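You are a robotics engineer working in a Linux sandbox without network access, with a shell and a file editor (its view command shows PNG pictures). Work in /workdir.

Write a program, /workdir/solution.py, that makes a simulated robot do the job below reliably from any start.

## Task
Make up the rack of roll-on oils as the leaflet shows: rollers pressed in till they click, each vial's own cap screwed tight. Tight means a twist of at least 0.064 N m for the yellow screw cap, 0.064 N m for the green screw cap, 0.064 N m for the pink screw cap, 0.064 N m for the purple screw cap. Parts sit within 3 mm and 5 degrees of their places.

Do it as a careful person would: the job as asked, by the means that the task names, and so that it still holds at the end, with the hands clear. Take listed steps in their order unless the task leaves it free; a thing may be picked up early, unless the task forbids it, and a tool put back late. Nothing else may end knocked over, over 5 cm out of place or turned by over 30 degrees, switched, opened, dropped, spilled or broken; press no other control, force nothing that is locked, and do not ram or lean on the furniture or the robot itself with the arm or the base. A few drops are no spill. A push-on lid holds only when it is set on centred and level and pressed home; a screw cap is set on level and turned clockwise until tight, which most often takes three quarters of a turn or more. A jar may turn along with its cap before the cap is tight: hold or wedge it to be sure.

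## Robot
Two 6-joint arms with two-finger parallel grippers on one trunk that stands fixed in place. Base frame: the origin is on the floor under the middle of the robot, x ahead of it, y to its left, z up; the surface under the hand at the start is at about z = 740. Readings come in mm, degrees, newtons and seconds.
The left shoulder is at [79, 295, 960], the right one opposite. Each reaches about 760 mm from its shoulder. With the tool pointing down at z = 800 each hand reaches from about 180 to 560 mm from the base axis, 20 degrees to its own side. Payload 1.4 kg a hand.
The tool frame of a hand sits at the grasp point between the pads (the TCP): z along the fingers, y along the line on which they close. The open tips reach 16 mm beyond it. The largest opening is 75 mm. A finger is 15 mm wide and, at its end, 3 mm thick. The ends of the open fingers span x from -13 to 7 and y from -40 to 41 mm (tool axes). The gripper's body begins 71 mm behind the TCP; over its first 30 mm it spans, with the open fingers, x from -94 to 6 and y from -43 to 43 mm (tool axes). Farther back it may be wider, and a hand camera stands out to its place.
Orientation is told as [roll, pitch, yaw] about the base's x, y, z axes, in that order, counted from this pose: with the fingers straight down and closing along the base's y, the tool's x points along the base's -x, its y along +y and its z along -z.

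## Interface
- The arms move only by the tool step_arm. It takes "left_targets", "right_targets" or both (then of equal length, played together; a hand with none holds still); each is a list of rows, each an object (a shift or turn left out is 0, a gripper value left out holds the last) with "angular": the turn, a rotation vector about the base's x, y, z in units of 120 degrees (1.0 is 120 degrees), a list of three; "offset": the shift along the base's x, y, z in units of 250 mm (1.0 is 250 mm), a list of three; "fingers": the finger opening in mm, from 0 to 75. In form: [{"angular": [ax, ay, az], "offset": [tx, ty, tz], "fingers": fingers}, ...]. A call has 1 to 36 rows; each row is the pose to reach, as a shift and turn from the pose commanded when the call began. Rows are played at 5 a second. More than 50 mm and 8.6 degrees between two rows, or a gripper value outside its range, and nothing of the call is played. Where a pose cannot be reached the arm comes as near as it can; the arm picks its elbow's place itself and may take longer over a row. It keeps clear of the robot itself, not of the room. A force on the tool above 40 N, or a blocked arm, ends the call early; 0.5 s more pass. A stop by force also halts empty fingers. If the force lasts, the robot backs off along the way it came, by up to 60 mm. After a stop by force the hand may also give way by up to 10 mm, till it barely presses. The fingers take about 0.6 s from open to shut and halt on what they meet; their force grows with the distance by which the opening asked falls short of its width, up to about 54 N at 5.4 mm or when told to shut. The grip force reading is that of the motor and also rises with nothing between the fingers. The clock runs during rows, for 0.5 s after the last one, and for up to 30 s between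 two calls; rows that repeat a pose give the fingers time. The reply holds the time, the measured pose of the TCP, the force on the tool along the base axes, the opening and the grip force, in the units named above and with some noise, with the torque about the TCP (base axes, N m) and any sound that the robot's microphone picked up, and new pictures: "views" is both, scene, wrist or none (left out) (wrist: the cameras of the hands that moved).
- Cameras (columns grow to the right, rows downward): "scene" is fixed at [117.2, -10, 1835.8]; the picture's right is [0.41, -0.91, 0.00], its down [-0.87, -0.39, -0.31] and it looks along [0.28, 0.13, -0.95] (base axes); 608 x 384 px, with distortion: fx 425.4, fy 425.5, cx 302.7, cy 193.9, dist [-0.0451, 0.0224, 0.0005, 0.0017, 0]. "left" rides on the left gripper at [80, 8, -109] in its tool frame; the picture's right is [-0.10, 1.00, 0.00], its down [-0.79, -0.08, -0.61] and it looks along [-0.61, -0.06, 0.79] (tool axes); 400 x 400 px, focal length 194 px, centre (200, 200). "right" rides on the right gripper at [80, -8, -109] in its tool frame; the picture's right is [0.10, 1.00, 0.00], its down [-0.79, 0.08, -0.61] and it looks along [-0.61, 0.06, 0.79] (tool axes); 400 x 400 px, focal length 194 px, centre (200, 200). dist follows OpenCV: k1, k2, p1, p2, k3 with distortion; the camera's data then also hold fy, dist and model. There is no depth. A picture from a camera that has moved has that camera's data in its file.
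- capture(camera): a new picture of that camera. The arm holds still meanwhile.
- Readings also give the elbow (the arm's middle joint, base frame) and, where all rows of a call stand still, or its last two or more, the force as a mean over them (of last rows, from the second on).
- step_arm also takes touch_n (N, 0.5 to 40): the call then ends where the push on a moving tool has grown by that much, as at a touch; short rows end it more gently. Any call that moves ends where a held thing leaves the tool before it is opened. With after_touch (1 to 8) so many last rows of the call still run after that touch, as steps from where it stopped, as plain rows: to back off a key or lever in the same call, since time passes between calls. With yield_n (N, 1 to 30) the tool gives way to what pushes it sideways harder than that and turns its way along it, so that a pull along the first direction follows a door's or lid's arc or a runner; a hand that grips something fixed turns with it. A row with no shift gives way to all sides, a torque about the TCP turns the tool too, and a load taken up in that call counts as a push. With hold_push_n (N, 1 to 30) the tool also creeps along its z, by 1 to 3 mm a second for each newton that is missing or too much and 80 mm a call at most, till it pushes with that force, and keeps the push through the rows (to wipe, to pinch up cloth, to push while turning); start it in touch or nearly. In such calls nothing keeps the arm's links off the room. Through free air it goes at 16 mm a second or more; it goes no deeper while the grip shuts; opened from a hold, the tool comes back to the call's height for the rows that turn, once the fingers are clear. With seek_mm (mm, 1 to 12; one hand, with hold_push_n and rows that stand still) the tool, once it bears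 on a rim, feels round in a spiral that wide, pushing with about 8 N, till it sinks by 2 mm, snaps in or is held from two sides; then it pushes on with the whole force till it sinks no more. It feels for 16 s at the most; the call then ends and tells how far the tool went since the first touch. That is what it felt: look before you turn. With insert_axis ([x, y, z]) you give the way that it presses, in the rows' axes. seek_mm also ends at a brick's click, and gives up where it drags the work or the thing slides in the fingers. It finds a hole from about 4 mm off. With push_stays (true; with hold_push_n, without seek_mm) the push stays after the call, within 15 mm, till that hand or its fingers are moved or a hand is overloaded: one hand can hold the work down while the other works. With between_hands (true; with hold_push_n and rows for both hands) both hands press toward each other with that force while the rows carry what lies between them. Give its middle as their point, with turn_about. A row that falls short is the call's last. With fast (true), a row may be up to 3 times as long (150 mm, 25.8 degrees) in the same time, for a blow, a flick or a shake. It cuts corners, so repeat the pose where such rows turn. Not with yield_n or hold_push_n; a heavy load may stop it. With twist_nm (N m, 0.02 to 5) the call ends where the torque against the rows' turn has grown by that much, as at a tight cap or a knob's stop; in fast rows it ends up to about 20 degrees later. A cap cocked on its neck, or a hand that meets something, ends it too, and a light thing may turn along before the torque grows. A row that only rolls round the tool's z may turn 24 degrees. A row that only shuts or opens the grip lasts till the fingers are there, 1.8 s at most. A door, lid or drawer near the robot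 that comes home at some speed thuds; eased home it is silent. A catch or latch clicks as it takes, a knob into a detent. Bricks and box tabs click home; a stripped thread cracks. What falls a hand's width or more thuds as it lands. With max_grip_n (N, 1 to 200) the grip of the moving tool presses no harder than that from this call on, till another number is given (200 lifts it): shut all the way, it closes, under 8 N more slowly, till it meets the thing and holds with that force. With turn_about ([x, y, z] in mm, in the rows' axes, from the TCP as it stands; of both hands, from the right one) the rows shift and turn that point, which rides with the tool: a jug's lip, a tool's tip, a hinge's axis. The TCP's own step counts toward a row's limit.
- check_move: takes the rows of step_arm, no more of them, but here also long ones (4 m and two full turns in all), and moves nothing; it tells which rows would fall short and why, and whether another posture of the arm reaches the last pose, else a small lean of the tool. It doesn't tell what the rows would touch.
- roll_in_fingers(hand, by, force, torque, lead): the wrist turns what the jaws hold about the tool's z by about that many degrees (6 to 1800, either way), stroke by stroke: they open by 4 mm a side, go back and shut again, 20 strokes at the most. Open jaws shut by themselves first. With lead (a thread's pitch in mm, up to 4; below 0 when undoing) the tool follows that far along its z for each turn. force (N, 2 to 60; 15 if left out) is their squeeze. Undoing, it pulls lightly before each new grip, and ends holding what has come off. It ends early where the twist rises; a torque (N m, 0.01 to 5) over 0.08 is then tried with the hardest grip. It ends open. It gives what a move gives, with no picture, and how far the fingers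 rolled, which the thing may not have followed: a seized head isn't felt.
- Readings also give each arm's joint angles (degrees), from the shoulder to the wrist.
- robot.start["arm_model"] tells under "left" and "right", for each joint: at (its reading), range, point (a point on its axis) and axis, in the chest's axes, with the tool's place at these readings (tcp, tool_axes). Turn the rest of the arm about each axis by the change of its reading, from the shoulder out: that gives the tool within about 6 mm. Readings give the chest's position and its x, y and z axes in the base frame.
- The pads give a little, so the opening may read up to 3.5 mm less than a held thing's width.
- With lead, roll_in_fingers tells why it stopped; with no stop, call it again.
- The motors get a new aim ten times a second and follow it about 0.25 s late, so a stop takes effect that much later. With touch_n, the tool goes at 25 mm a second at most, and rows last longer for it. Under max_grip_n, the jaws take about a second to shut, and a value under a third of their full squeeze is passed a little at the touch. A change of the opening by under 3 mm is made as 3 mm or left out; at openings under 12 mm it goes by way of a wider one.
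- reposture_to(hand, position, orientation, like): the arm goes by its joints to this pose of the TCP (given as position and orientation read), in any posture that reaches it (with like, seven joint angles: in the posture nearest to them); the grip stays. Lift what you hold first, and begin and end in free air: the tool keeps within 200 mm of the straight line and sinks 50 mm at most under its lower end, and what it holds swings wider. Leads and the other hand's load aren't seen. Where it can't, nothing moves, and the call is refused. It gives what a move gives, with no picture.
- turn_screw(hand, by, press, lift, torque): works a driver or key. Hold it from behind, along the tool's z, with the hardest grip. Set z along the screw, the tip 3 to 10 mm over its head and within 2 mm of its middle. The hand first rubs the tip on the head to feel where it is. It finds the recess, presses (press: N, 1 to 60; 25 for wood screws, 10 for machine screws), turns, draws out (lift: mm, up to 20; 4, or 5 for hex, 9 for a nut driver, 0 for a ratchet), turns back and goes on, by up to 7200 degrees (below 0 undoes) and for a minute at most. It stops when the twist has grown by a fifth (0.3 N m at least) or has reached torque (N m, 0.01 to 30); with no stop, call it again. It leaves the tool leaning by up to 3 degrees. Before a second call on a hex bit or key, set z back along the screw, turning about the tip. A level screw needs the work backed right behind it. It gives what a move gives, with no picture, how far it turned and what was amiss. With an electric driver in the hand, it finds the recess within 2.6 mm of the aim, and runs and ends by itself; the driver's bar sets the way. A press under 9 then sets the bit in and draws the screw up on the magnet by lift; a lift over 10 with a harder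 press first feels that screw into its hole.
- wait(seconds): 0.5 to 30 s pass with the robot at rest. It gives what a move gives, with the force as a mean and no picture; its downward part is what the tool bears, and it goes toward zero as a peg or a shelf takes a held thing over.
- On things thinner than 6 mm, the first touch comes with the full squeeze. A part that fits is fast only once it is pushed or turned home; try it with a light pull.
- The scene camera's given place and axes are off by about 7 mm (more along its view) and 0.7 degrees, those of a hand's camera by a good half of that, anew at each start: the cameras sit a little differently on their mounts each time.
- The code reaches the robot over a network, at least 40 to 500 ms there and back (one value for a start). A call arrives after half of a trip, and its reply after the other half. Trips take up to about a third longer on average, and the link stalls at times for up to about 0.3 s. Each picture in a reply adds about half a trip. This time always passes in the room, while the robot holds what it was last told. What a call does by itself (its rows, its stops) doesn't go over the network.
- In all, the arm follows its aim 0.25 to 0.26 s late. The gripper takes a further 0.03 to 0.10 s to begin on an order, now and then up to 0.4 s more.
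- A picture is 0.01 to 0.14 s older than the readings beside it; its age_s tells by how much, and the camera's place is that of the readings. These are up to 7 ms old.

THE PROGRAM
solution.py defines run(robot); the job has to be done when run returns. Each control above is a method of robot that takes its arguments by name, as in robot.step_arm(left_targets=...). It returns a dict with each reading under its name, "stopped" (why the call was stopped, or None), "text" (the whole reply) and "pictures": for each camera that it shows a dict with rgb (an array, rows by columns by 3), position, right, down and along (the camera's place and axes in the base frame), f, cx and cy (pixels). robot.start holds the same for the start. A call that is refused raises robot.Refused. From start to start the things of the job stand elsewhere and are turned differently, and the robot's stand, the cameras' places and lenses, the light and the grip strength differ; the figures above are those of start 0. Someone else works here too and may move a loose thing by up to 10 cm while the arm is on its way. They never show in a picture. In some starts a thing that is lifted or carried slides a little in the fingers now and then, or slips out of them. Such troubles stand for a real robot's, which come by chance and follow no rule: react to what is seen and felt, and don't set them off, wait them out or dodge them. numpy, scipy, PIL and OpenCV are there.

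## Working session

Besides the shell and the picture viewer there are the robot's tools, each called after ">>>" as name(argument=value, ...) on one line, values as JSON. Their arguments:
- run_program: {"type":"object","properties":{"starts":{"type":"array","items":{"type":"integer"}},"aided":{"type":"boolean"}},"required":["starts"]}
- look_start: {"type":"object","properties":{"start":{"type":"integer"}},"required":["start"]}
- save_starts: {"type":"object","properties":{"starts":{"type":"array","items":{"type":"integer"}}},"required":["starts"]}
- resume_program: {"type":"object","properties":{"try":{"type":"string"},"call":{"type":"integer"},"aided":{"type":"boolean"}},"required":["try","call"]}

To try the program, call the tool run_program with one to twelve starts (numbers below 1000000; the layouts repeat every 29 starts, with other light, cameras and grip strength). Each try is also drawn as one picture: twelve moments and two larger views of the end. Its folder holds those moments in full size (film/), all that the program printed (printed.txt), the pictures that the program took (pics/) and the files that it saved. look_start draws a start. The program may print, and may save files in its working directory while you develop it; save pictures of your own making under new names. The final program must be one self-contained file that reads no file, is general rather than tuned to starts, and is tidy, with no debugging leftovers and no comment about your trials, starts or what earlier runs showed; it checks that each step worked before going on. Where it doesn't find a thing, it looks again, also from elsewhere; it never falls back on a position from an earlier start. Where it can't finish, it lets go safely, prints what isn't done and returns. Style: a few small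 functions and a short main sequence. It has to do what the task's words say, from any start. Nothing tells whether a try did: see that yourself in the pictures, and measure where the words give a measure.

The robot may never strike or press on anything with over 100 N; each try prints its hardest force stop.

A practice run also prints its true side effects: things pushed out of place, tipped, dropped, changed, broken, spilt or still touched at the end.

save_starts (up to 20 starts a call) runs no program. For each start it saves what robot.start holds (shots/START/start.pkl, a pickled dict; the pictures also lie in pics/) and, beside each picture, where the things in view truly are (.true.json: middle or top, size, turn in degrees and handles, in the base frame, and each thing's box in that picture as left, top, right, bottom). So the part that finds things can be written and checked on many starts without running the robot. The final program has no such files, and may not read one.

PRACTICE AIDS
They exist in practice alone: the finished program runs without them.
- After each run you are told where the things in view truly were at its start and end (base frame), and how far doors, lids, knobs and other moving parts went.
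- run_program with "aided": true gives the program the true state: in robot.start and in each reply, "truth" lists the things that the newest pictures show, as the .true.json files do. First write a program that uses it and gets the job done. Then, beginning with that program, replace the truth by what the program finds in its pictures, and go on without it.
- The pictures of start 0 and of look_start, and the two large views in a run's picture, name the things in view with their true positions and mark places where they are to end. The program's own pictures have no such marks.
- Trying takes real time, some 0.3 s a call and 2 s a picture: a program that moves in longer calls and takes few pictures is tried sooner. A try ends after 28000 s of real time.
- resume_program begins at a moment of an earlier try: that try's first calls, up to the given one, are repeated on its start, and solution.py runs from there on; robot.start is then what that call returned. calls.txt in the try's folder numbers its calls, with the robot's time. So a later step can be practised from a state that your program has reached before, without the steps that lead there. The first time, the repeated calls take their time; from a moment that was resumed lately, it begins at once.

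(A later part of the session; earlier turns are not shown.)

```bash
cd /workdir/dev/src; cat 10_* 20_* 30_*
```

```text
"""Makes up the rack of roll-on oils. Units: mm, degrees, newtons. Poses are 4 x 4 matrices in the base frame."""
from contextlib import suppress
from copy import copy
from dataclasses import dataclass, replace
from functools import cache
from itertools import permutations

import cv2
import numpy as np

LEFT, RIGHT = 1, -1
HAND = {LEFT: 'left', RIGHT: 'right'}
COLOURS = ('yellow', 'green', 'pink', 'purple')
TABLE_Z, BOARD_Z = 740.0, 749.0
UP = np.array([0.0, 0.0, 1.0])

# Half length, half width, foot and top of the boxes. Their frames lie at z = 0, with x along the box.
BOXES = {'board': (340, 120, TABLE_Z, BOARD_Z), 'base': (119, 28, BOARD_Z, 777),
         'plate': (113, 23, BOARD_Z, 763), 'block': (88, 16, BOARD_Z, 762)}
SLOT_X = dict(zip(COLOURS, (-84.0, -28.0, 28.0, 84.0)))
FLOOR_Z, LEDGE_Z, RACK_TOP, BLOCK_FLOOR_Z, DOT_RADIUS = 755.0, 771.0, 785.0, 754.0, 11.0


class Trouble(Exception):
    """A step did not work out."""


# ---------------------------------------------------------------- geometry

def unit(v):
    v = np.asarray(v, float)
    return v / (np.linalg.norm(v, axis=-1, keepdims=True) + 1e-12)


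def turn(x=0.0, y=0.0, z=0.0):
    """The pose that turns by a rotation vector."""
    pose = np.eye(4)
    pose[:3, :3] = cv2.Rodrigues(np.radians([x, y, z], dtype=float))[0]
    return pose


def shift(x=0.0, y=0.0, z=0.0):
    pose = np.eye(4)
    pose[:3, 3] = x, y, z
    return pose


def inverse(pose):
    return np.linalg.inv(pose)


def carry(pose, points):
    return np.asarray(points, float) @ pose[:3, :3].T + pose[:3, 3]


def turn_between(start, end):
    """The rotation vector that takes one pose's axes to the other's."""
    return np.degrees(cv2.Rodrigues(end[:3, :3] @ start[:3, :3].T)[0].ravel())


def blend(start, end, share):
    pose = turn(*share * turn_between(start, end)) @ start
    pose[:3, 3] = start[:3, 3] + share * (end[:3, 3] - start[:3, 3])
    return pose


def about(point, pose):
    """A turn about a point instead of the origin."""
    return shift(*point) @ pose @ shift(*-np.asarray(point, float))


def ring(count):
    angle = np.linspace(0, 2 * np.pi, count, endpoint=False)
    return np.c_[np.cos(angle), np.sin(angle), np.zeros(count)]


def ramp(value, zero, one):
    return np.clip((value - zero) / (one - zero), 0, 1)


FINGERS_DOWN = turn(y=180)


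def tool_pose(position, heading, lean=0.0):
    """The tool at a position, its fingers leaning from straight down toward the heading."""
    return shift(*position) @ turn(z=heading) @ turn(y=-lean) @ FINGERS_DOWN


# ---------------------------------------------------------------- arm and gripper

JOINT_LOW = np.array([-148.0, -88, 18, -88, 2, -118])
JOINT_HIGH = np.array([173.0, 118, 175, 88, 178, 118])
LINKS = ((20, 0, 0), (0, 0, 264), (245, 0, 60), (0, 0, -74), (0, 0, 0), (-44, 0, -166.3))
WRIST_TO_TCP = np.array([44.0, 0, 166.3])

# A finger's thickness and the x of its back edge, by the distance from its tip. Its front face is flat.
TIP_Z, FINGER_FRONT = 14.5, 7.0
FINGER_DEPTH = (0, 4, 10, 16, 22, 30, 40, 55, 68, 82)
FINGER_THICK = (2, 2.7, 3.75, 4.8, 5.8, 7.6, 11, 17, 21, 24)
FINGER_BACK = (-8, -11.6, -17, -21, -24.7, -29.6, -36, -50, -70, -94)

FOCAL, CENTRE, PIXELS = 194.1, 199.5, 400


def shoulder(side):
    return np.array([60.0, 300.0 * side, 960.0])


def forward(side, q):
    """The tool's pose at joint angles q, with each joint's point and axis."""
    axes = ((0, 0, -side), (0, 1, 0), (0, 1, 0), (0, 1, 0), (side, 0, 0), (0, 0, side))
    pose, joints = shift(*shoulder(side)), []
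    for axis, angle, link in zip(np.array(axes, float), q - np.array([0, 0, 90, 90, 90, 0]), LINKS):
        joints.append((pose[:3, 3], pose[:3, :3] @ axis))
        pose = pose @ turn(*axis * angle) @ shift(*link)
    return pose @ FINGERS_DOWN, np.array(joints)


def backward(side, poses):
    """The joint angles of one or many poses; not a number where the arm is too short."""
    axes = poses[..., :3, :3]
    wrist = poses[..., :3, 3] - axes @ WRIST_TO_TCP - shoulder(side)
    swing = np.arctan2(wrist[..., 1], wrist[..., 0])
    cos, sin = np.cos(swing)[..., None], np.sin(swing)[..., None]
    flipped = axes * [-1, 1, -1]
    outward = cos * flipped[..., 0, :] + sin * flipped[..., 1, :]
    across = cos * flipped[..., 1, :] - sin * flipped[..., 0, :]
    pitch = np.arctan2(outward[..., 2], flipped[..., 2, 2])
    x = np.hypot(wrist[..., 0], wrist[..., 1]) - 20 + 74 * np.sin(pitch)
    z = wrist[..., 2] + 74 * np.cos(pitch)
    upper, fore = 264.0, np.hypot(245, 60)
    with np.errstate(invalid='ignore'):
        bend = np.arccos((x * x + z * z - upper ** 2 - fore ** 2) / (2 * upper * fore))
    lift = np.arctan2(x, z) - np.arctan2(fore * np.sin(bend), upper + fore * np.cos(bend))
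    elbow = bend + np.arctan2(60, 245)
    return np.degrees(np.stack([-side * swing, lift, elbow, pitch - lift - elbow + np.pi,
                                np.pi / 2 - side * np.arcsin(np.clip(across[..., 2], -1, 1)),
                                side * np.arctan2(across[..., 0], across[..., 1])], -1))


def weight_levers(side, q):
    """The lever of the hand's weight about each joint, in units of 100 mm."""
    tool, joints = forward(side, q)
    return (np.cross(carry(tool, (-44, 0, -106)) - joints[:, 0], -UP) * joints[:, 1]).sum(1) / 100


def camera_mount(side):
    """The hand camera in the tool's frame, by design: x to the picture's right, y down it, z along the view."""
    along = unit([-0.609, -0.0597 * side, 0.791])
    right = unit(np.cross([-0.787, -0.077 * side, -0.612], along))
    mount = shift(80, 8 * side, -109.5)
    mount[:3, :3] = np.c_[right, np.cross(along, right), along]
    return mount


def finger_corners(opening, depths=FINGER_DEPTH):
    """The corners of both fingers' cross sections: finger, section, corner, xyz."""
    thick, back = np.interp(depths, FINGER_DEPTH, FINGER_THICK), np.interp(depths, FINGER_DEPTH, FINGER_BACK)
    one = np.array([[(x, opening / 2 + y, TIP_Z - d) for x, y in ((FINGER_FRONT, 0), (FINGER_FRONT, t), (b, t), (b, 0))]
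                    for d, t, b in zip(depths, thick, back)])
    return np.array([one, one * [1, -1, 1]])


def box_corners(xs, ys, zs):
    return np.array([(x, y, z) for x in xs for y in ys for z in zs], float)


# ---------------------------------------------------------------- pictures

BOARD_CHROMA, GRIPPER_CHROMA = (-0.25, -0.13), (-0.045, -0.07)


def project(camera, points):
    """The pixels of points; those behind the camera land far outside the picture."""
    seen = (points - camera[:3, 3]) @ camera[:3, :3]
    return seen[..., :2] / np.maximum(seen[..., 2:], 1.0) * FOCAL + CENTRE


def on_level(camera, pixels, z):
    """Where the rays of pixels meet the height z."""
    pixels = np.asarray(pixels, float)
    rays = np.concatenate([(pixels - CENTRE) / FOCAL, np.ones_like(pixels[..., :1])], -1) @ camera[:3, :3].T
    return camera[:3, 3] + rays * (z - camera[2, 3]) / np.minimum(rays[..., 2:], -1e-3)


def sample(image, pixels, outside=0.0):
    """An image's values at pixels, between the grid points too."""
    flat = pixels.reshape(-1, 2).astype(np.float32)
    rows = np.resize(flat, (len(flat) // 1024 + 1, 1024, 2))
    values = cv2.remap(image, rows, None, cv2.INTER_LINEAR, borderValue=(outside,) * 4)
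    return values.reshape(-1, *image.shape[2:])[:len(flat)].reshape(*pixels.shape[:-1], *image.shape[2:])


def paint(mask, pixels):
    """Fills the convex hull of pixels."""
    hull = cv2.convexHull(np.round(np.clip(pixels.reshape(-1, 2), -2000, 2000) * 8).astype(np.int32))
    cv2.fillConvexPoly(mask, hull, 1, shift=3)


def grow(mask, by):
    return cv2.dilate(mask.astype(np.uint8), cv2.getStructuringElement(cv2.MORPH_ELLIPSE, (2 * by + 1,) * 2))


class Picture:
    """A hand camera's picture with its colour layers, each from 0 to 1."""

    def __init__(self, side, rgb, q, opening, cast):
        self.side, self.q, self.opening = side, q, opening
        self.rgb = rgb
        self.levers = weight_levers(side, q)
        self.camera = self.tool = self.free = None
        self.cast = colour_cast(rgb, cast)
        red, blue, self.light = chroma(rgb, self.cast)
        warmth, tint = red + 0.45 * blue, np.hypot(red + 0.03, blue + 0.08)
        self.layers = {
            'board': ramp(red, -0.02, -0.14) * ramp(red, -0.6, -0.45) * ramp(blue, -0.5, -0.35) * ramp(blue, 0.17, 0.07),
            'wood': ramp(red, 0.02, 0.1) * ramp(blue, -0.14, -0.24) * ramp(warmth, 0.16, 0.1) * ramp(warmth, -0.25, -0.1),
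            'plate': ramp(warmth, 0.07, 0.13) * ramp(warmth, 0.36, 0.28) * ramp(blue, -0.08, -0.16),
            'white': ramp(tint, 0.14, 0.05) * ramp(self.light, 3.8, 4.2),
            'oil': ramp(warmth, -0.04, -0.09) * ramp(blue, -0.18, -0.28) * ramp(red, -0.2, -0.1) * ramp(blue, -1.0, -0.75),
            'yellow': ramp(blue, -0.6, -0.95) * ramp(warmth, -0.08, -0.2) * ramp(red, -0.15, 0.0),
            'green': ramp(red + blue, -0.55, -0.9) * ramp(red, -0.05, -0.25),
            'pink': ramp(red + blue, 0.1, 0.38) * ramp(red - blue, 0.0, 0.15),
            'purple': ramp(blue, 0.02, 0.3) * ramp(blue - red, -0.1, 0.05),
            'dark': ramp(self.light, 4.5, 3.9) * ramp(tint, 0.3, 0.2)}
        self.layers['band'] = np.maximum.reduce([0.8 * self.layers['white'], *(self.layers[colour] for colour in COLOURS)])

    def place(self, tool, camera, margin=2):
        """Takes note of where the picture was taken and of which pixels the gripper leaves free."""
        self.tool, self.camera = tool, camera
        hidden = np.zeros((PIXELS, PIXELS), np.uint8)
        for finger in project(camera, carry(tool, finger_corners(self.opening))):
            for section in range(len(finger) - 1):
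                paint(hidden, finger[section:section + 2])
        paint(hidden, project(camera, carry(tool, box_corners((-94, 9), (-52, 52), (-64, -135)))))
        self.free = 1 - grow(hidden, margin).astype(np.float32)

    def without(self, bodies):
        """The same picture, with the outlines of bodies hidden too."""
        hidden, same = np.zeros((PIXELS, PIXELS), np.uint8), copy(self)
        for points in bodies:
            paint(hidden, project(self.camera, points))
        same.free = self.free * (1 - grow(hidden, 1))
        return same


def chroma(rgb, cast):
    """The logarithms of red over green, of blue over green and of the brightness, with the camera's cast taken out."""
    logs = np.log(cv2.GaussianBlur(rgb.astype(np.float32), (0, 0), 0.7) * np.exp([-cast[0], 0, -cast[1]], dtype=np.float32) + 6)
    return logs[..., 0] - logs[..., 1], logs[..., 2] - logs[..., 1], logs.mean(2)


def colour_cast(rgb, last):
    """The camera's colour cast: roughly from the grey gripper, then from the board if enough of it shows."""
    gripper = rgb[310:395, 160:240].mean((0, 1)) + 0.1
    cast = rough = np.log(gripper[::2] / gripper[1]) - GRIPPER_CHROMA
    for radius in (0.11, 0.08, 0.06, 0.06):
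        red, blue, light = chroma(rgb[:260:2, ::2], cast)
        off = np.dstack([red, blue])[light > 3.5] - BOARD_CHROMA
        near = off[np.linalg.norm(off, axis=1) < radius]
        if len(near) < 800:
            return rough if last is None else last
        cast = cast + near.mean(0)
    return cast


def exact_edges(picture, pixels, normals):
    """Where, near pixels, the colour is half way from one side's to the other's; and how much the sides differ."""
    steps = np.arange(-2.75, 2.8, 0.25)
    colours = sample(picture.rgb.astype(np.float32), pixels[:, None] + steps[:, None] * normals[:, None])
    first, last = colours[:, :3].mean(1, keepdims=True), colours[:, -3:].mean(1, keepdims=True)
    contrast = ((last - first) ** 2).sum(2)
    share = np.clip(((colours - first) * (last - first)).sum(2) / (contrast + 1), -0.2, 1.2)
    offset = np.clip(2.875 - 0.25 * share.sum(1), -1.5, 1.5)
    return pixels + offset[:, None] * normals, np.sqrt(contrast[:, 0])


def find_edges(picture, layer, pixels, normals, span):
    """Looks along normals for where a layer rises. Gives the edges' pixels and which of them are sound."""
    steps = np.arange(-span - 3, span + 3.1, 0.5)
    sums = np.cumsum(sample(layer, pixels[:, None] + steps[:, None] * normals[:, None]), 1)
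    rise = (sums[:, 12:] - sums[:, 6:-6] - sums[:, 6:-6] + sums[:, :-12]) / 6
    offsets = steps[6:-6] + 0.25
    best = np.argmax(rise - 0.25 * np.abs(offsets) / span, 1)
    edges, contrast = exact_edges(picture, pixels + offsets[best, None] * normals, normals)
    inside = ((edges > 3) & (edges < PIXELS - 4)).all(1)
    return edges, (rise[np.arange(len(best)), best] > 0.45) & (contrast > 15) & inside
```

```bash
cd /workdir/dev/src; cat 40_*
```

```text
# ---------------------------------------------------------------- calibration

# Mean and spread of what makes the tool and its camera lie elsewhere than the motors say.
ARM_TERMS = {'zero': ([0] * 6, [0.7, 0.8, 0.8, 4, 2.5, 4]),
             'sag': ([0, 0.1, 0.05, 0.6, 0.5, 0], [0.001, 0.15, 0.15, 0.3, 0.3, 0.001]),
             'play': ([0] * 6, [0.12, 0.07, 0.07, 0.12, 0.12, 0.12]),
             'stand': ([0, 0, -2, 0, -0.95, 0], [2, 3, 3, 0.2, 0.3, 0.001]),
             'tip': ([0] * 3, [1, 1, 3]),
             'mount': ([0] * 6, [4, 4, 5, 0.3, 0.3, 0.3])}
STAND_PER_WRIST_ZERO = 4.6
UNKNOWN_PLACE = (30.0, 30.0, 8.0)


@dataclass
class Edges:
    """Points on a thing's edges, in its own frame, with their direction and the way to the layer's side."""
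    owner: str
    layer: str
    points: np.ndarray
    along: np.ndarray
    toward: np.ndarray


def straight_edges(owner, layer, segments, spacing):
    """Edges along segments, each given as start, end and the way to the layer's side."""
    rows = []
    for start, end, toward in segments:
        count = max(1, int(np.linalg.norm(end - start) / spacing))
        rows += [(start + (end - start) * (k + 0.5) / count, unit(end - start), toward) for k in range(count)]
    return Edges(owner, layer, *np.array(rows, float).transpose(1, 0, 2))


def box_edges(name, eye, plate_seated):
    """Where a box meets the board's colour, as seen from a point in the box's frame."""
    length, width, foot, top = BOXES[name]
    corners = np.array([(length, width, 0), (-length, width, 0), (-length, -width, 0), (length, -width, 0)], float)
    outward = np.array([(0, 1, 0), (-1, 0, 0), (0, -1, 0), (1, 0, 0)], float)
    ahead = ((eye - corners) * outward).sum(1)
    faces_eye, segments = ahead > 0, []
    for k in range(4):
        level = UP * (foot if faces_eye[k] and name != 'board' else top)
        if name == 'base' and plate_seated:
            inset = (length, width, 0) @ np.abs(outward[k]) - (*BOXES['plate'][:2], 0) @ np.abs(outward[k])
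            if -ahead[k] * (RACK_TOP - top) > inset * (eye[2] - top):
                level = UP * RACK_TOP - inset * outward[k]
        segments.append((corners[k] + level, corners[(k + 1) % 4] + level, outward[k] * (-1 if name == 'board' else 1)))
        if name != 'board' and faces_eye[k] != faces_eye[k - 1]:
            segments.append((corners[k] + UP * foot, corners[k] + UP * top, outward[k if faces_eye[k] else k - 1] * 1e-3
                             + outward[k - 1 if faces_eye[k] else k]))
    return straight_edges(name, 'board', segments, 9 if name == 'board' else 5)


def dot_edges(colour, eye):
    """The part of a coloured dot's rim that shows over the walls of the empty base."""
    outward = ring(12)
    points = np.array([SLOT_X[colour], 0, FLOOR_Z]) + DOT_RADIUS * outward
    at_rim = points + (eye - points) * (BOXES['base'][3] - FLOOR_Z) / (eye[2] - FLOOR_Z)
    shown = (np.abs(at_rim[:, :2]) < (102, 20)).all(1)
    return Edges('base', colour, points[shown], np.cross(UP, outward)[shown], -outward[shown])


def finger_edges(opening):
    """The outline of the open fingers' ends, as their own camera sees it."""
    segments = []
    for sign, finger in zip((1, -1), finger_corners(opening, FINGER_DEPTH[:6]) + [0, 0, 0]):
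        inward, gap = np.array([0.0, -sign, 0]), np.array([0, 0.3 * sign, 0])
        segments += [(a[1], b[1], inward) for a, b in zip(finger, finger[1:])]
        segments += [(a[3] + gap, b[3] + gap, -inward) for a, b in zip(finger, finger[1:])]
        segments += [(finger[0, 0] + gap, finger[0, 3] + gap, -inward), (finger[0, 0], finger[0, 1], -UP)]
    return straight_edges('tool', 'dark', segments, 2)


class Calibration:
    """A Kalman filter on both arms' errors and on the places of the boxes, fed with the edges in pictures."""

    def __init__(self):
        terms = {(side, name): term for side in HAND for name, term in ARM_TERMS.items()}
        terms.update({name: ([0, 0, 0], UNKNOWN_PLACE) for name in BOXES})
        ends = np.cumsum([len(mean) for mean, _ in terms.values()])
        self.index = {key: np.arange(end - len(terms[key][0]), end) for key, end in zip(terms, ends)}
        self.state = np.concatenate([mean for mean, _ in terms.values()]).astype(float)
        root = np.diag(np.concatenate([spread for _, spread in terms.values()]))
        for side in HAND:
            root[self.index[side, 'stand'][0]] += STAND_PER_WRIST_ZERO * root[self.index[side, 'zero'][3]]
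        self.covariance = root @ root.T
        self.last_q = {}
        self.boxes = set()
        self.plate_seated = False

    def stand(self, side, state):
        error = state[self.index[side, 'stand']]
        return shift(*shoulder(side) + error[:3]) @ turn(*error[3:]) @ shift(*-shoulder(side))

    def drift(self, side, poses, state=None):
        """The part of the joints' errors that acts like a shifted stand. It grows as the arm is stretched out."""
        small = self.stand(side, (self.state if state is None else state) / 1000)
        return np.nan_to_num(backward(side, small @ poses) - backward(side, poses)) * 1000

    def tool(self, side, q, levers=None, state=None):
        """The tool's true pose at the readings q."""
        state = self.state if state is None else state
        zero, play, sag, tip = (state[self.index[side, name]] for name in ('zero', 'play', 'sag', 'tip'))
        q = q + zero + play + sag * (weight_levers(side, q) if levers is None else levers)
        return forward(side, q + self.drift(side, forward(side, q)[0], state))[0] @ shift(*tip)

    def mount(self, side, state=None):
        error = (self.state if state is None else state)[self.index[side, 'mount']]
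        return shift(*error[:3]) @ turn(*error[3:]) @ camera_mount(side)

    def rough_readings(self, side, poses):
        poses = inverse(self.stand(side, self.state)) @ poses @ shift(*-self.state[self.index[side, 'tip']])
        return backward(side, poses) - self.state[self.index[side, 'zero']]

    def readings(self, side, pose):
        """The readings at which the tool truly has this pose."""
        aim = pose
        for _ in range(4):
            q = self.rough_readings(side, aim)
            if np.isnan(q).any():
                raise Trouble('a pose is out of reach')
            aim = pose @ inverse(self.tool(side, q)) @ aim
        return q

    def leeway(self, side, poses):
        """How many degrees each pose keeps from the nearest end of a joint and from a straight arm; below 0 out of reach."""
        true, read = backward(side, poses), self.rough_readings(side, poses)
        room = np.minimum(np.minimum(true, read) - JOINT_LOW, JOINT_HIGH - np.maximum(true, read)).min(-1)
        bent = read[..., 2] - 22 - np.linalg.norm(self.state[self.index[side, 'stand']][:2])
        return np.nan_to_num(np.minimum(room, bent), nan=-90.0)

    def box(self, name, state=None):
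        x, y, heading = (self.state if state is None else state)[self.index[name]]
        return shift(x, y) @ turn(z=heading)

    def set_box(self, name, place, spread=(5, 5, 2)):
        """Starts afresh with a box at x, y and heading."""
        index = self.index[name]
        self.state[index] = place
        self.covariance[index, :] = self.covariance[:, index] = 0
        self.covariance[index, index] = np.square(spread)
        self.boxes.add(name)

    def loosen(self, name, spread):
        self.covariance[self.index[name], self.index[name]] += np.square(spread)

    def moved(self, side, q):
        """The joints' play is forgotten as the arm moves on."""
        travel = np.abs(q - self.last_q.get(side, q + 90))
        kept = np.ones(len(self.state))
        index = self.index[side, 'play']
        kept[index] = np.exp(-travel / 2 - travel.max() / 30)
        self.state *= kept
        self.covariance *= np.outer(kept, kept)
        self.covariance[index, index] += (1 - kept[index] ** 2) * np.square(ARM_TERMS['play'][1])
        self.last_q[side] = q

    def place(self, picture, margin=2):
        tool = self.tool(picture.side, picture.q, picture.levers)
        picture.place(tool, tool @ self.mount(picture.side), margin)

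    def views(self, picture, owners, state):
        """The picture's camera in the frame of each owner."""
        mount = self.mount(picture.side, state)
        camera = self.tool(picture.side, picture.q, picture.levers, state) @ mount
        return {owner: mount if owner == 'tool' else inverse(self.box(owner, state)) @ camera for owner in owners}

    def match(self, picture, owners, span):
        """For each owner: its edge points that were found in the picture, their pixels and normals."""
        views, matches = self.views(picture, owners, self.state), []
        for owner, view in views.items():
            eye = view[:3, 3]
            groups = [finger_edges(picture.opening) if owner == 'tool' else box_edges(owner, eye, self.plate_seated)]
            if owner == 'base' and not self.plate_seated:
                groups += [dot_edges(colour, eye) for colour in COLOURS]
            for edges in groups:
                pixels = project(view, edges.points)
                shown = ((pixels > 4) & (pixels < PIXELS - 5)).all(1)
                if shown.sum() < 2:
                    continue
                points, pixels = edges.points[shown], pixels[shown]
                normals = unit(project(view, points + 0.1 * edges.along[shown]) - pixels) @ [[0, -1], [1, 0]]
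                normals *= np.sign(((project(view, points + 0.1 * edges.toward[shown]) - pixels) * normals).sum(1))[:, None]
                found, sound = find_edges(picture, picture.layers[edges.layer], pixels, normals, span)
                if owner != 'tool':
                    sound &= sample(picture.free, found) > 0.99
                matches.append((owner, points[sound], found[sound], normals[sound]))
        return matches

    def misfit(self, picture, matches, state):
        views = self.views(picture, {owner for owner, *_ in matches}, state)
        return np.concatenate([np.zeros(0)] + [((project(views[owner], points) - found) * normals).sum(1)
                                               for owner, points, found, normals in matches])

    def solve(self, prior, measures, scale):
        """One robust Gauss-Newton step on measures, each a function of the state and the indices that it uses."""
        information = np.linalg.inv(self.covariance)
        gradient = information @ (self.state - prior)
        for measure, used in measures:
            misfit = measure(self.state)
            slopes = np.array([measure(self.state + 1e-3 * np.eye(len(self.state))[k]) - misfit for k in used]) * 1e3
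            weighted = slopes / (1 + (misfit / scale) ** 2) ** 2 / (2 * scale) ** 2
            information[np.ix_(used, used)] += weighted @ slopes.T
            gradient[used] += weighted @ misfit
        self.state = self.state - np.linalg.solve(information, gradient)
        return np.linalg.inv(information)

    def used(self, side, owners):
        return np.concatenate([self.index[side, name] for name in ARM_TERMS] + [self.index[o] for o in owners if o != 'tool'])

    def learn(self, picture, owners, spans=(6, 3, 2)):
        """Takes in a picture. Tells for each box how many edge points fit along its sides and at its ends."""
        self.moved(picture.side, picture.q)
        prior = self.state.copy()
        for span in spans:
            self.place(picture, int(span / 2) + 2)
            matches = self.match(picture, owners, span)
            measure = (lambda state: self.misfit(picture, matches, state), self.used(picture.side, owners))
            covariance = self.solve(prior, [measure], span / 3)
        self.covariance = (covariance + covariance.T) / 2
        self.place(picture)
        support = {name: np.zeros(2) for name in BOXES}
        for match in matches:
            if match[0] in BOXES:
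                at_end = np.abs(match[1][np.abs(self.misfit(picture, [match], self.state)) < 1, 0]) > BOXES[match[0]][0] - 8
                support[match[0]] += (~at_end).sum(), at_end.sum()
        return support

    def find_board(self, pictures):
        """A first rough calibration that lays the green area's outline in all pictures on one rectangle."""
        for picture in pictures:
            self.place(picture, 12)
        green, wood = (mosaic(pictures, BOARD_Z, layer) for layer in ('board', 'wood'))
        place, score = best_place([(green - wood, patch(340, 120)), (wood - green, patch(380, 160) - patch(340, 120))],
                                  range(-105, -74, 3))
        if score < 0.5:
            raise Trouble('the board is not in view')
        self.set_box('board', place, UNKNOWN_PLACE)
        outlines = [board_outline(picture, self.box('board')) for picture in pictures]

        def off_outline(picture, outline):
            def measure(state):
                points = on_level(self.views(picture, ['board'], state)['board'], outline, BOARD_Z)
                return (np.abs(points[:, :2]) - BOXES['board'][:2]).max(1)
            return measure, self.used(picture.side, ['board'])

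        prior = self.state.copy()
        for scale in (40, 25, 15, 8, 5, 3, 2):
            self.solve(prior, [off_outline(p, o) for p, o in zip(pictures, outlines)], scale)


def board_outline(picture, board):
    """Pixels on the outer border of the board's colour."""
    green = cv2.morphologyEx(((picture.layers['board'] > 0.5) * picture.free).astype(np.uint8), cv2.MORPH_OPEN, np.ones((5, 5)))
    contours = [c[:, 0] for c in cv2.findContours(green, cv2.RETR_EXTERNAL, cv2.CHAIN_APPROX_NONE)[0] if cv2.contourArea(c) > 400]
    view = inverse(board) @ picture.camera
    contours = [c for c in contours if (np.abs(on_level(view, c, BOARD_Z)[:, :2]) < (400, 180)).all(1).mean() > 0.8]
    if not contours:
        return np.zeros((0, 2))
    pixels = np.concatenate(contours)
    hull = np.zeros_like(green)
    paint(hull, pixels)
    outer = grow(1 - hull, 2) * (1 - grow(np.pad(1 - picture.free[1:-1, 1:-1], 1, constant_values=1), 4))
    return pixels[outer[pixels[:, 1], pixels[:, 0]] > 0][::4].astype(float)


# ---------------------------------------------------------------- finding the boxes

CELL = 3.0
GRID = np.stack(np.meshgrid(np.arange(180, 800, CELL), np.arange(-560, 700, CELL)), -1)


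def mosaic(pictures, z, layer):
    """A layer as it would look from above if all lay at the height z; near and steep views count most."""
    points = np.dstack([GRID, np.full(GRID.shape[:2], z)])
    total, weights = 0, 0.02
    for picture in pictures:
        pixels = project(picture.camera, points)
        weight = sample(picture.free, pixels) * unit(picture.camera[:3, 3] - points)[..., 2] ** 4
        total, weights = total + weight * sample(picture.layers[layer], pixels), weights + weight
    return (total / weights).astype(np.float32)


def patch(half_length, half_width, x=0.0):
    """A rectangle on a square grid, with its length along the columns."""
    along, across = np.meshgrid(*[np.arange(-135, 136) * CELL] * 2)
    return (ramp(np.abs(along - x) - half_length, 1.5, -1.5) * ramp(np.abs(across) - half_width, 1.5, -1.5)).astype(np.float32)


def best_place(pairs, headings, allowed=True):
    """The x, y and heading at which mosaics have the highest means over their patches, and the sum of these means."""
    reach = 1 + int(max(np.hypot(*(np.argwhere(shape) - 135).T).max() for _, shape in pairs))
    best = (None, -np.inf)
    for heading in headings:
        matrix = cv2.getRotationMatrix2D((135, 135), -heading, 1) + [[0, 0, reach - 135]] * 2
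        score = sum(cv2.filter2D(image, -1, cv2.warpAffine(shape, matrix, (2 * reach + 1,) * 2) / shape.sum(),
                                 borderType=cv2.BORDER_CONSTANT) for image, shape in pairs)
        cell = np.unravel_index(np.argmax(np.where(allowed, score, -9)), score.shape)
        if score[cell] > best[1]:
            best = ((*GRID[cell], heading), score[cell])
    return best


def search_box(calibration, name, pictures):
    """The rough place of the base, the plate or the block, and how well the pictures agree with it."""
    length, width, foot, top = BOXES[name]
    level = 0.4 * foot + 0.6 * top
    green, own = mosaic(pictures, level, 'board'), mosaic(pictures, level, 'plate' if name == 'plate' else 'wood')
    pairs = [(own - green, patch(length, width)), (0.5 * green - 0.5 * own, patch(length + 14, width + 14) - patch(length + 3, width + 3))]
    headings = np.arange(0, 180, 4)
    if name == 'base' and calibration.plate_seated:
        pairs.append((mosaic(pictures, RACK_TOP, 'plate'), patch(*BOXES['plate'][:2])))
        headings = headings - 88 + calibration.state[calibration.index['base'][2]]
    elif name == 'base':
        pairs += [(0.5 * mosaic(pictures, FLOOR_Z, colour), patch(10, 10, x)) for colour, x in SLOT_X.items()]
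        headings = np.arange(0, 360, 4)
    on_board = carry(inverse(calibration.box('board')), np.dstack([GRID, GRID[..., 0]]))
    return best_place(pairs, headings, (np.abs(on_board[..., :2]) < (350, 140)).all(-1))


def search_leaflet(pictures):
    """The frame of the leaflet's foot, with y toward its back."""
    white, wood = (mosaic(pictures, TABLE_Z + 2, layer) for layer in ('white', 'wood'))
    behind, before = (np.roll(patch(LEAFLET_HALF_WIDTH, 12), rows, 0) for rows in (4, -4))
    x, y, heading = best_place([(white - wood, behind), (wood - white, before)], np.arange(-110, -69, 1.5), GRID[..., 0] > 600)[0]
    return shift(x, y) @ turn(z=heading)
```

```bash
cd /workdir/dev/src; cat 50_* 60_*
```

```text
# ---------------------------------------------------------------- moving an arm

STIFFNESS = np.radians([80.0, 80, 80, 10, 10, 10])
SHAKE = np.array([0.45, 1.1, -1.1, 0.6, 0.55, 0.6])
PARKED = {side: tool_pose((230, 500 * side, 960), 50 * side) for side in HAND}


def joint_path(side, corners, step=35):
    """Even steps of the joints from the first corner through the others, each short enough for a row."""
    path = []
    for start, end in zip(corners, corners[1:]):
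        poses = [forward(side, q)[0] for q in np.linspace(start, end, 5)]
        longest = max(max(np.linalg.norm(b[:3, 3] - a[:3, 3]) / step, np.linalg.norm(turn_between(a, b)) / 7.5)
                      for a, b in zip(poses, poses[1:]))
        path += list(np.linspace(start, end, int(4 * longest) + 2)[1:])
    return path


def between(poses, step, degrees=5.0):
    """Even steps on straight lines from the first pose through the others."""
    steps = []
    for start, end in zip(poses, poses[1:]):
        count = int(max(np.linalg.norm(end[:3, 3] - start[:3, 3]) / step, np.linalg.norm(turn_between(start, end)) / degrees)) + 1
        steps += [blend(start, end, k / count) for k in range(1, count + 1)]
    return steps


def shaken(path, strength=0.6, fading=8):
    """A path with a slight shaking that keeps the joints from sticking, and that dies away at the path's end."""
    rows = [*path, *[path[-1]] * fading]
    shares = [strength] * len(path) + list(np.linspace(0, 0.8, fading)[::-1])
    return [q + SHAKE * share * (-1) ** k for k, (q, share) in enumerate(zip(rows, shares))]


def yielding(side, pose, point):
    """How far the joints give for each newton that lifts a point of the tool, and the most that is not felt as a block."""
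    q = backward(side, pose)
    joints = forward(side, q)[1]
    give = np.cross(joints[:, 1], carry(pose, point) - joints[:, 0])[:, 2] / 1000 / STIFFNESS
    return give, min(11.5 / np.abs(give).max(), 132 / np.linalg.norm((forward(side, q + give)[0] - pose)[:3, 3]))


def bearing_down(calibration, side, pose, force, point):
    """The aim at which the soft joints keep the tool at a pose while a point of it pushes down with a force."""
    give, most = yielding(side, pose, point)
    return calibration.readings(side, pose) - give * min(force, most)


class Arm:
    """Takes true poses, sends the rows that lead there and keeps the newest readings."""

    def __init__(self, robot, side, calibration):
        self.robot, self.side, self.name, self.calibration = robot, side, HAND[side], calibration
        self.cast, self.heard = None, ''
        self.reposture(PARKED[side])

    def reposture(self, read):
        """Goes to a pose as the motors read it, which also makes sure of where the arm aims."""
        axes = (read @ FINGERS_DOWN)[:3, :3]
        angles = np.degrees([np.arctan2(axes[2, 1], axes[2, 2]), -np.arcsin(axes[2, 0]), np.arctan2(axes[1, 0], axes[0, 0])])
        self.note(self.robot.reposture_to(hand=self.name, position=read[:3, 3].tolist(), orientation=angles.tolist()))
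        self.aim = backward(self.side, read)

    def note(self, reply):
        roll, pitch, yaw = reply[f'{self.name}_orientation']
        read = shift(*reply[f'{self.name}_position']) @ turn(z=yaw) @ turn(y=pitch) @ turn(x=roll) @ FINGERS_DOWN
        self.q = backward(self.side, read)
        if np.isnan(self.q).any():
            self.q = np.delete(reply[f'{self.name}_joint angles'], 2)
        self.opening = reply[f'{self.name}_grip_width']
        self.heard += str(reply.get('heard') or '')
        self.reply = reply

    @property
    def tool(self):
        return self.calibration.tool(self.side, self.q)

    def play(self, path, fingers=None, **options):
        """Plays joint angles as rows."""
        for first in range(0, len(path), 36):
            start, part = forward(self.side, self.aim)[0], path[first:first + 36]
            rows = [{'offset': list((pose[:3, 3] - start[:3, 3]) / 250), 'angular': list(turn_between(start, pose) / 120),
                     **({} if fingers is None else {'fingers': float(fingers)})}
                    for pose in (forward(self.side, q)[0] for q in part)]
            self.note(self.robot.step_arm(**{f'{self.name}_targets': rows}, **options))
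            self.aim = part[-1]
            if self.reply['stopped'] or 'the measured one' in self.reply['text']:
                self.aim = self.q
                raise Trouble(f"the {self.name} arm was stopped: {self.reply['stopped'] or 'out of reach'}")

    def paced(self, path):
        """A path with more rows where the joints' errors change, since these follow only slowly."""
        corners = [self.aim, *path]
        drifts = self.calibration.drift(self.side, np.array([forward(self.side, q)[0] for q in corners]))
        counts = np.minimum(np.abs(np.diff(drifts, axis=0)).max(1) / 0.8, 20).astype(int) + 1
        return [q for start, end, count in zip(corners, path, counts) for q in np.linspace(start, end, count + 1)[1:]]

    def through(self, poses, step, degrees=5.0):
        """The joints' path on straight lines from where the arm aims through poses."""
        start = self.calibration.tool(self.side, self.aim)
        return self.paced([self.calibration.readings(self.side, pose) for pose in between([start, *poses], step, degrees)])

    def slide(self, pose, step=12, fingers=None):
        path = self.through([pose], step)
        self.play(path + path[-1:], fingers)

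    def ease(self, pose, step=6, fingers=None):
        """Goes straight to a pose and comes to rest right there. Tells how far above it the tool has stayed."""
        self.play(shaken(self.through([pose], step)), fingers)
        return self.tool[2, 3] - pose[2, 3]

    def press(self, pose, force, point, rows=4):
        aim = bearing_down(self.calibration, self.side, pose, force, point)
        self.play(shaken(list(np.linspace(self.aim, aim, rows + 1)[1:]), 0.5, 4))

    def grip(self, opening, force=200, rows=3):
        self.play([self.aim] * rows, min(opening, 75), max_grip_n=force)

    def picture(self):
        reply = self.robot.capture(camera=self.name)
        picture = Picture(self.side, reply['pictures'][self.name]['rgb'], self.q, self.opening, self.cast)
        self.cast = picture.cast
        self.calibration.place(picture)
        return picture


# ---------------------------------------------------------------- room to move

# Foot, top and radius of the cylinders that each kind of part fills; its frame lies in the middle of its foot.
CYLINDERS = {'vial': ((0, 59, 14.5), (59, 74, 9.7)), 'roller': ((0, 8, 6.6), (8, 22, 8.4)), 'cap': ((0, 29, 13),)}
LENGTH = {'vial': 74.0, 'roller': 22.0, 'cap': 29.0, 'plate': 14.0}
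LEAFLET_HALF_WIDTH, LEAFLET_LEAN, TRUNK_FRONT, TRUNK_HALF_WIDTH = 210, 36, 140, 180
PAD_END = TIP_Z + 2.4


@dataclass(eq=False)
class Part:
    """A part with its pose, if that is known; once it is in the rack, its seat is its pose in the base's frame."""
    kind: str
    colour: str
    pose: np.ndarray = None
    seat: np.ndarray = None
    fast: bool = False

    @property
    def name(self):
        return self.kind if self.kind in ('roller', 'plate') else f'{self.colour} {self.kind}'

    @property
    def middle(self):
        return carry(self.pose, UP * LENGTH[self.kind] / 2)

    def skin(self):
        """Points on its outside, in its own frame."""
        if self.kind == 'plate':
            return box_corners(np.linspace(-113, 113, 20), (-23, 0, 23), (0,))
        return np.concatenate([ring(8) * radius + UP * z for foot, top, radius in CYLINDERS[self.kind]
                               for z in np.linspace(foot, top, int((top - foot) / 15) + 2)])


def hand_skin(opening, side):
    """Points on the outside of the fingers, the gripper's body, the wrist and the camera."""
    corners = finger_corners(opening, (0, 5, 10, 16, 23, 31, 42, 55, 68, 82))
    corners[:, 0, :, 2] = PAD_END
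    across = [corners[:, :, 1] + share * (corners[:, :, 2] - corners[:, :, 1]) for share in (0.25, 0.5, 0.75)]
    body = box_corners(np.linspace(-94, 6, 7), np.linspace(-45, 45, 6), (-68,))
    sides = box_corners((-94, -44, 6), (-45, 0, 45), (-100,))
    wrist = [ring(8) * 36 + (-44, 0, z) for z in (-130, -170, -200)]
    camera = carry(camera_mount(side), box_corners((-17, 0, 17), (-15, 0, 15), (2, -24)))
    rod = box_corners((10, 25, 40, 55), (8 * side,), (-118,))
    return np.concatenate([points.reshape(-1, 3) for points in (corners, *across, body, sides, *wrist, camera, rod)])


def outside(excess):
    """The distance from a box, given how far a point lies beyond it along each axis."""
    return np.sqrt(sum(np.maximum(each, 0) ** 2 for each in excess)) + np.minimum(np.maximum.reduce(excess), 0)


class Room:
    """What stands where."""

    def __init__(self, calibration):
        self.calibration = calibration
        self.parts = [Part(kind, 'white' if kind == 'roller' else colour) for kind in ('cap', 'vial', 'roller') for colour in COLOURS]
        self.leaflet = shift(x=760) @ turn(z=-90)

    def loose(self, kind=None):
        return [part for part in self.parts if part.seat is None and kind in (None, part.kind)]

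    def follow_base(self):
        for part in self.parts:
            if part.seat is not None:
                part.pose = self.calibration.box('base') @ part.seat

    def ground(self, places, radius=0.0):
        """The height of what parts rest on at places: the table, the board or the holes of the block."""
        heights = np.full(len(places), TABLE_Z)
        for name, height, inset in (('board', BOARD_Z, -0.7 * radius), ('block', BLOCK_FLOOR_Z, 8)):
            local = carry(inverse(self.calibration.box(name)), places * (1, 1, 0))
            heights[(np.abs(local[:, :2]) + inset < BOXES[name][:2]).all(1)] = height
        return heights

    def corners(self, name):
        length, width, foot, top = BOXES[name]
        return carry(self.calibration.box(name), box_corners((-length, length), (-width, width), (foot, top)))

    def from_box(self, name, points):
        length, width, _, top = BOXES[name]
        x, y, z = carry(inverse(self.calibration.box(name)), points).T
        top = RACK_TOP if name == 'base' and self.calibration.plate_seated else top
        return outside([np.abs(x) - length, np.abs(y) - width, z - top])

    def from_ground(self, points):
        return np.minimum.reduce([points[:, 2] - TABLE_Z, self.from_box('board', points), self.from_box('block', points)])

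    def from_leaflet(self, points):
        along, behind, z = carry(inverse(self.leaflet), points).T
        lean = np.radians(LEAFLET_LEAN)
        return outside([np.abs(along) - LEAFLET_HALF_WIDTH - 10, (z - TABLE_Z) * np.sin(lean) - behind * np.cos(lean)])

    def from_things(self, points, but=()):
        """The distance of each point from the nearest thing that stands on the board or the table."""
        distance = np.minimum(self.from_leaflet(points), outside([points[:, 0] - TRUNK_FRONT, np.abs(points[:, 1]) - TRUNK_HALF_WIDTH]))
        low = np.flatnonzero(points[:, 2] < 880)
        for name in self.calibration.boxes - {'board', *but}:
            distance[low] = np.minimum(distance[low], self.from_box(name, points[low]))
        for part in self.parts:
            if part.pose is not None and part not in but:
                near = low[(np.abs(points[low] - part.middle) < 70).all(1)]
                x, y, z = carry(inverse(part.pose), points[near]).T
                for foot, top, radius in CYLINDERS[part.kind]:
                    distance[near] = np.minimum(distance[near], outside([np.hypot(x, y) - radius, foot - z, z - top]))
        return distance

    def gaps(self, poses, skin, but=()):
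        """For each pose of a skin, its least distance from the ground and from other things."""
        points = (skin @ poses[:, :3, :3].transpose(0, 2, 1) + poses[:, None, :3, 3]).reshape(-1, 3)
        return (self.from_ground(points).reshape(len(poses), len(skin)).min(1),
                self.from_things(points, but).reshape(len(poses), len(skin)).min(1))
```

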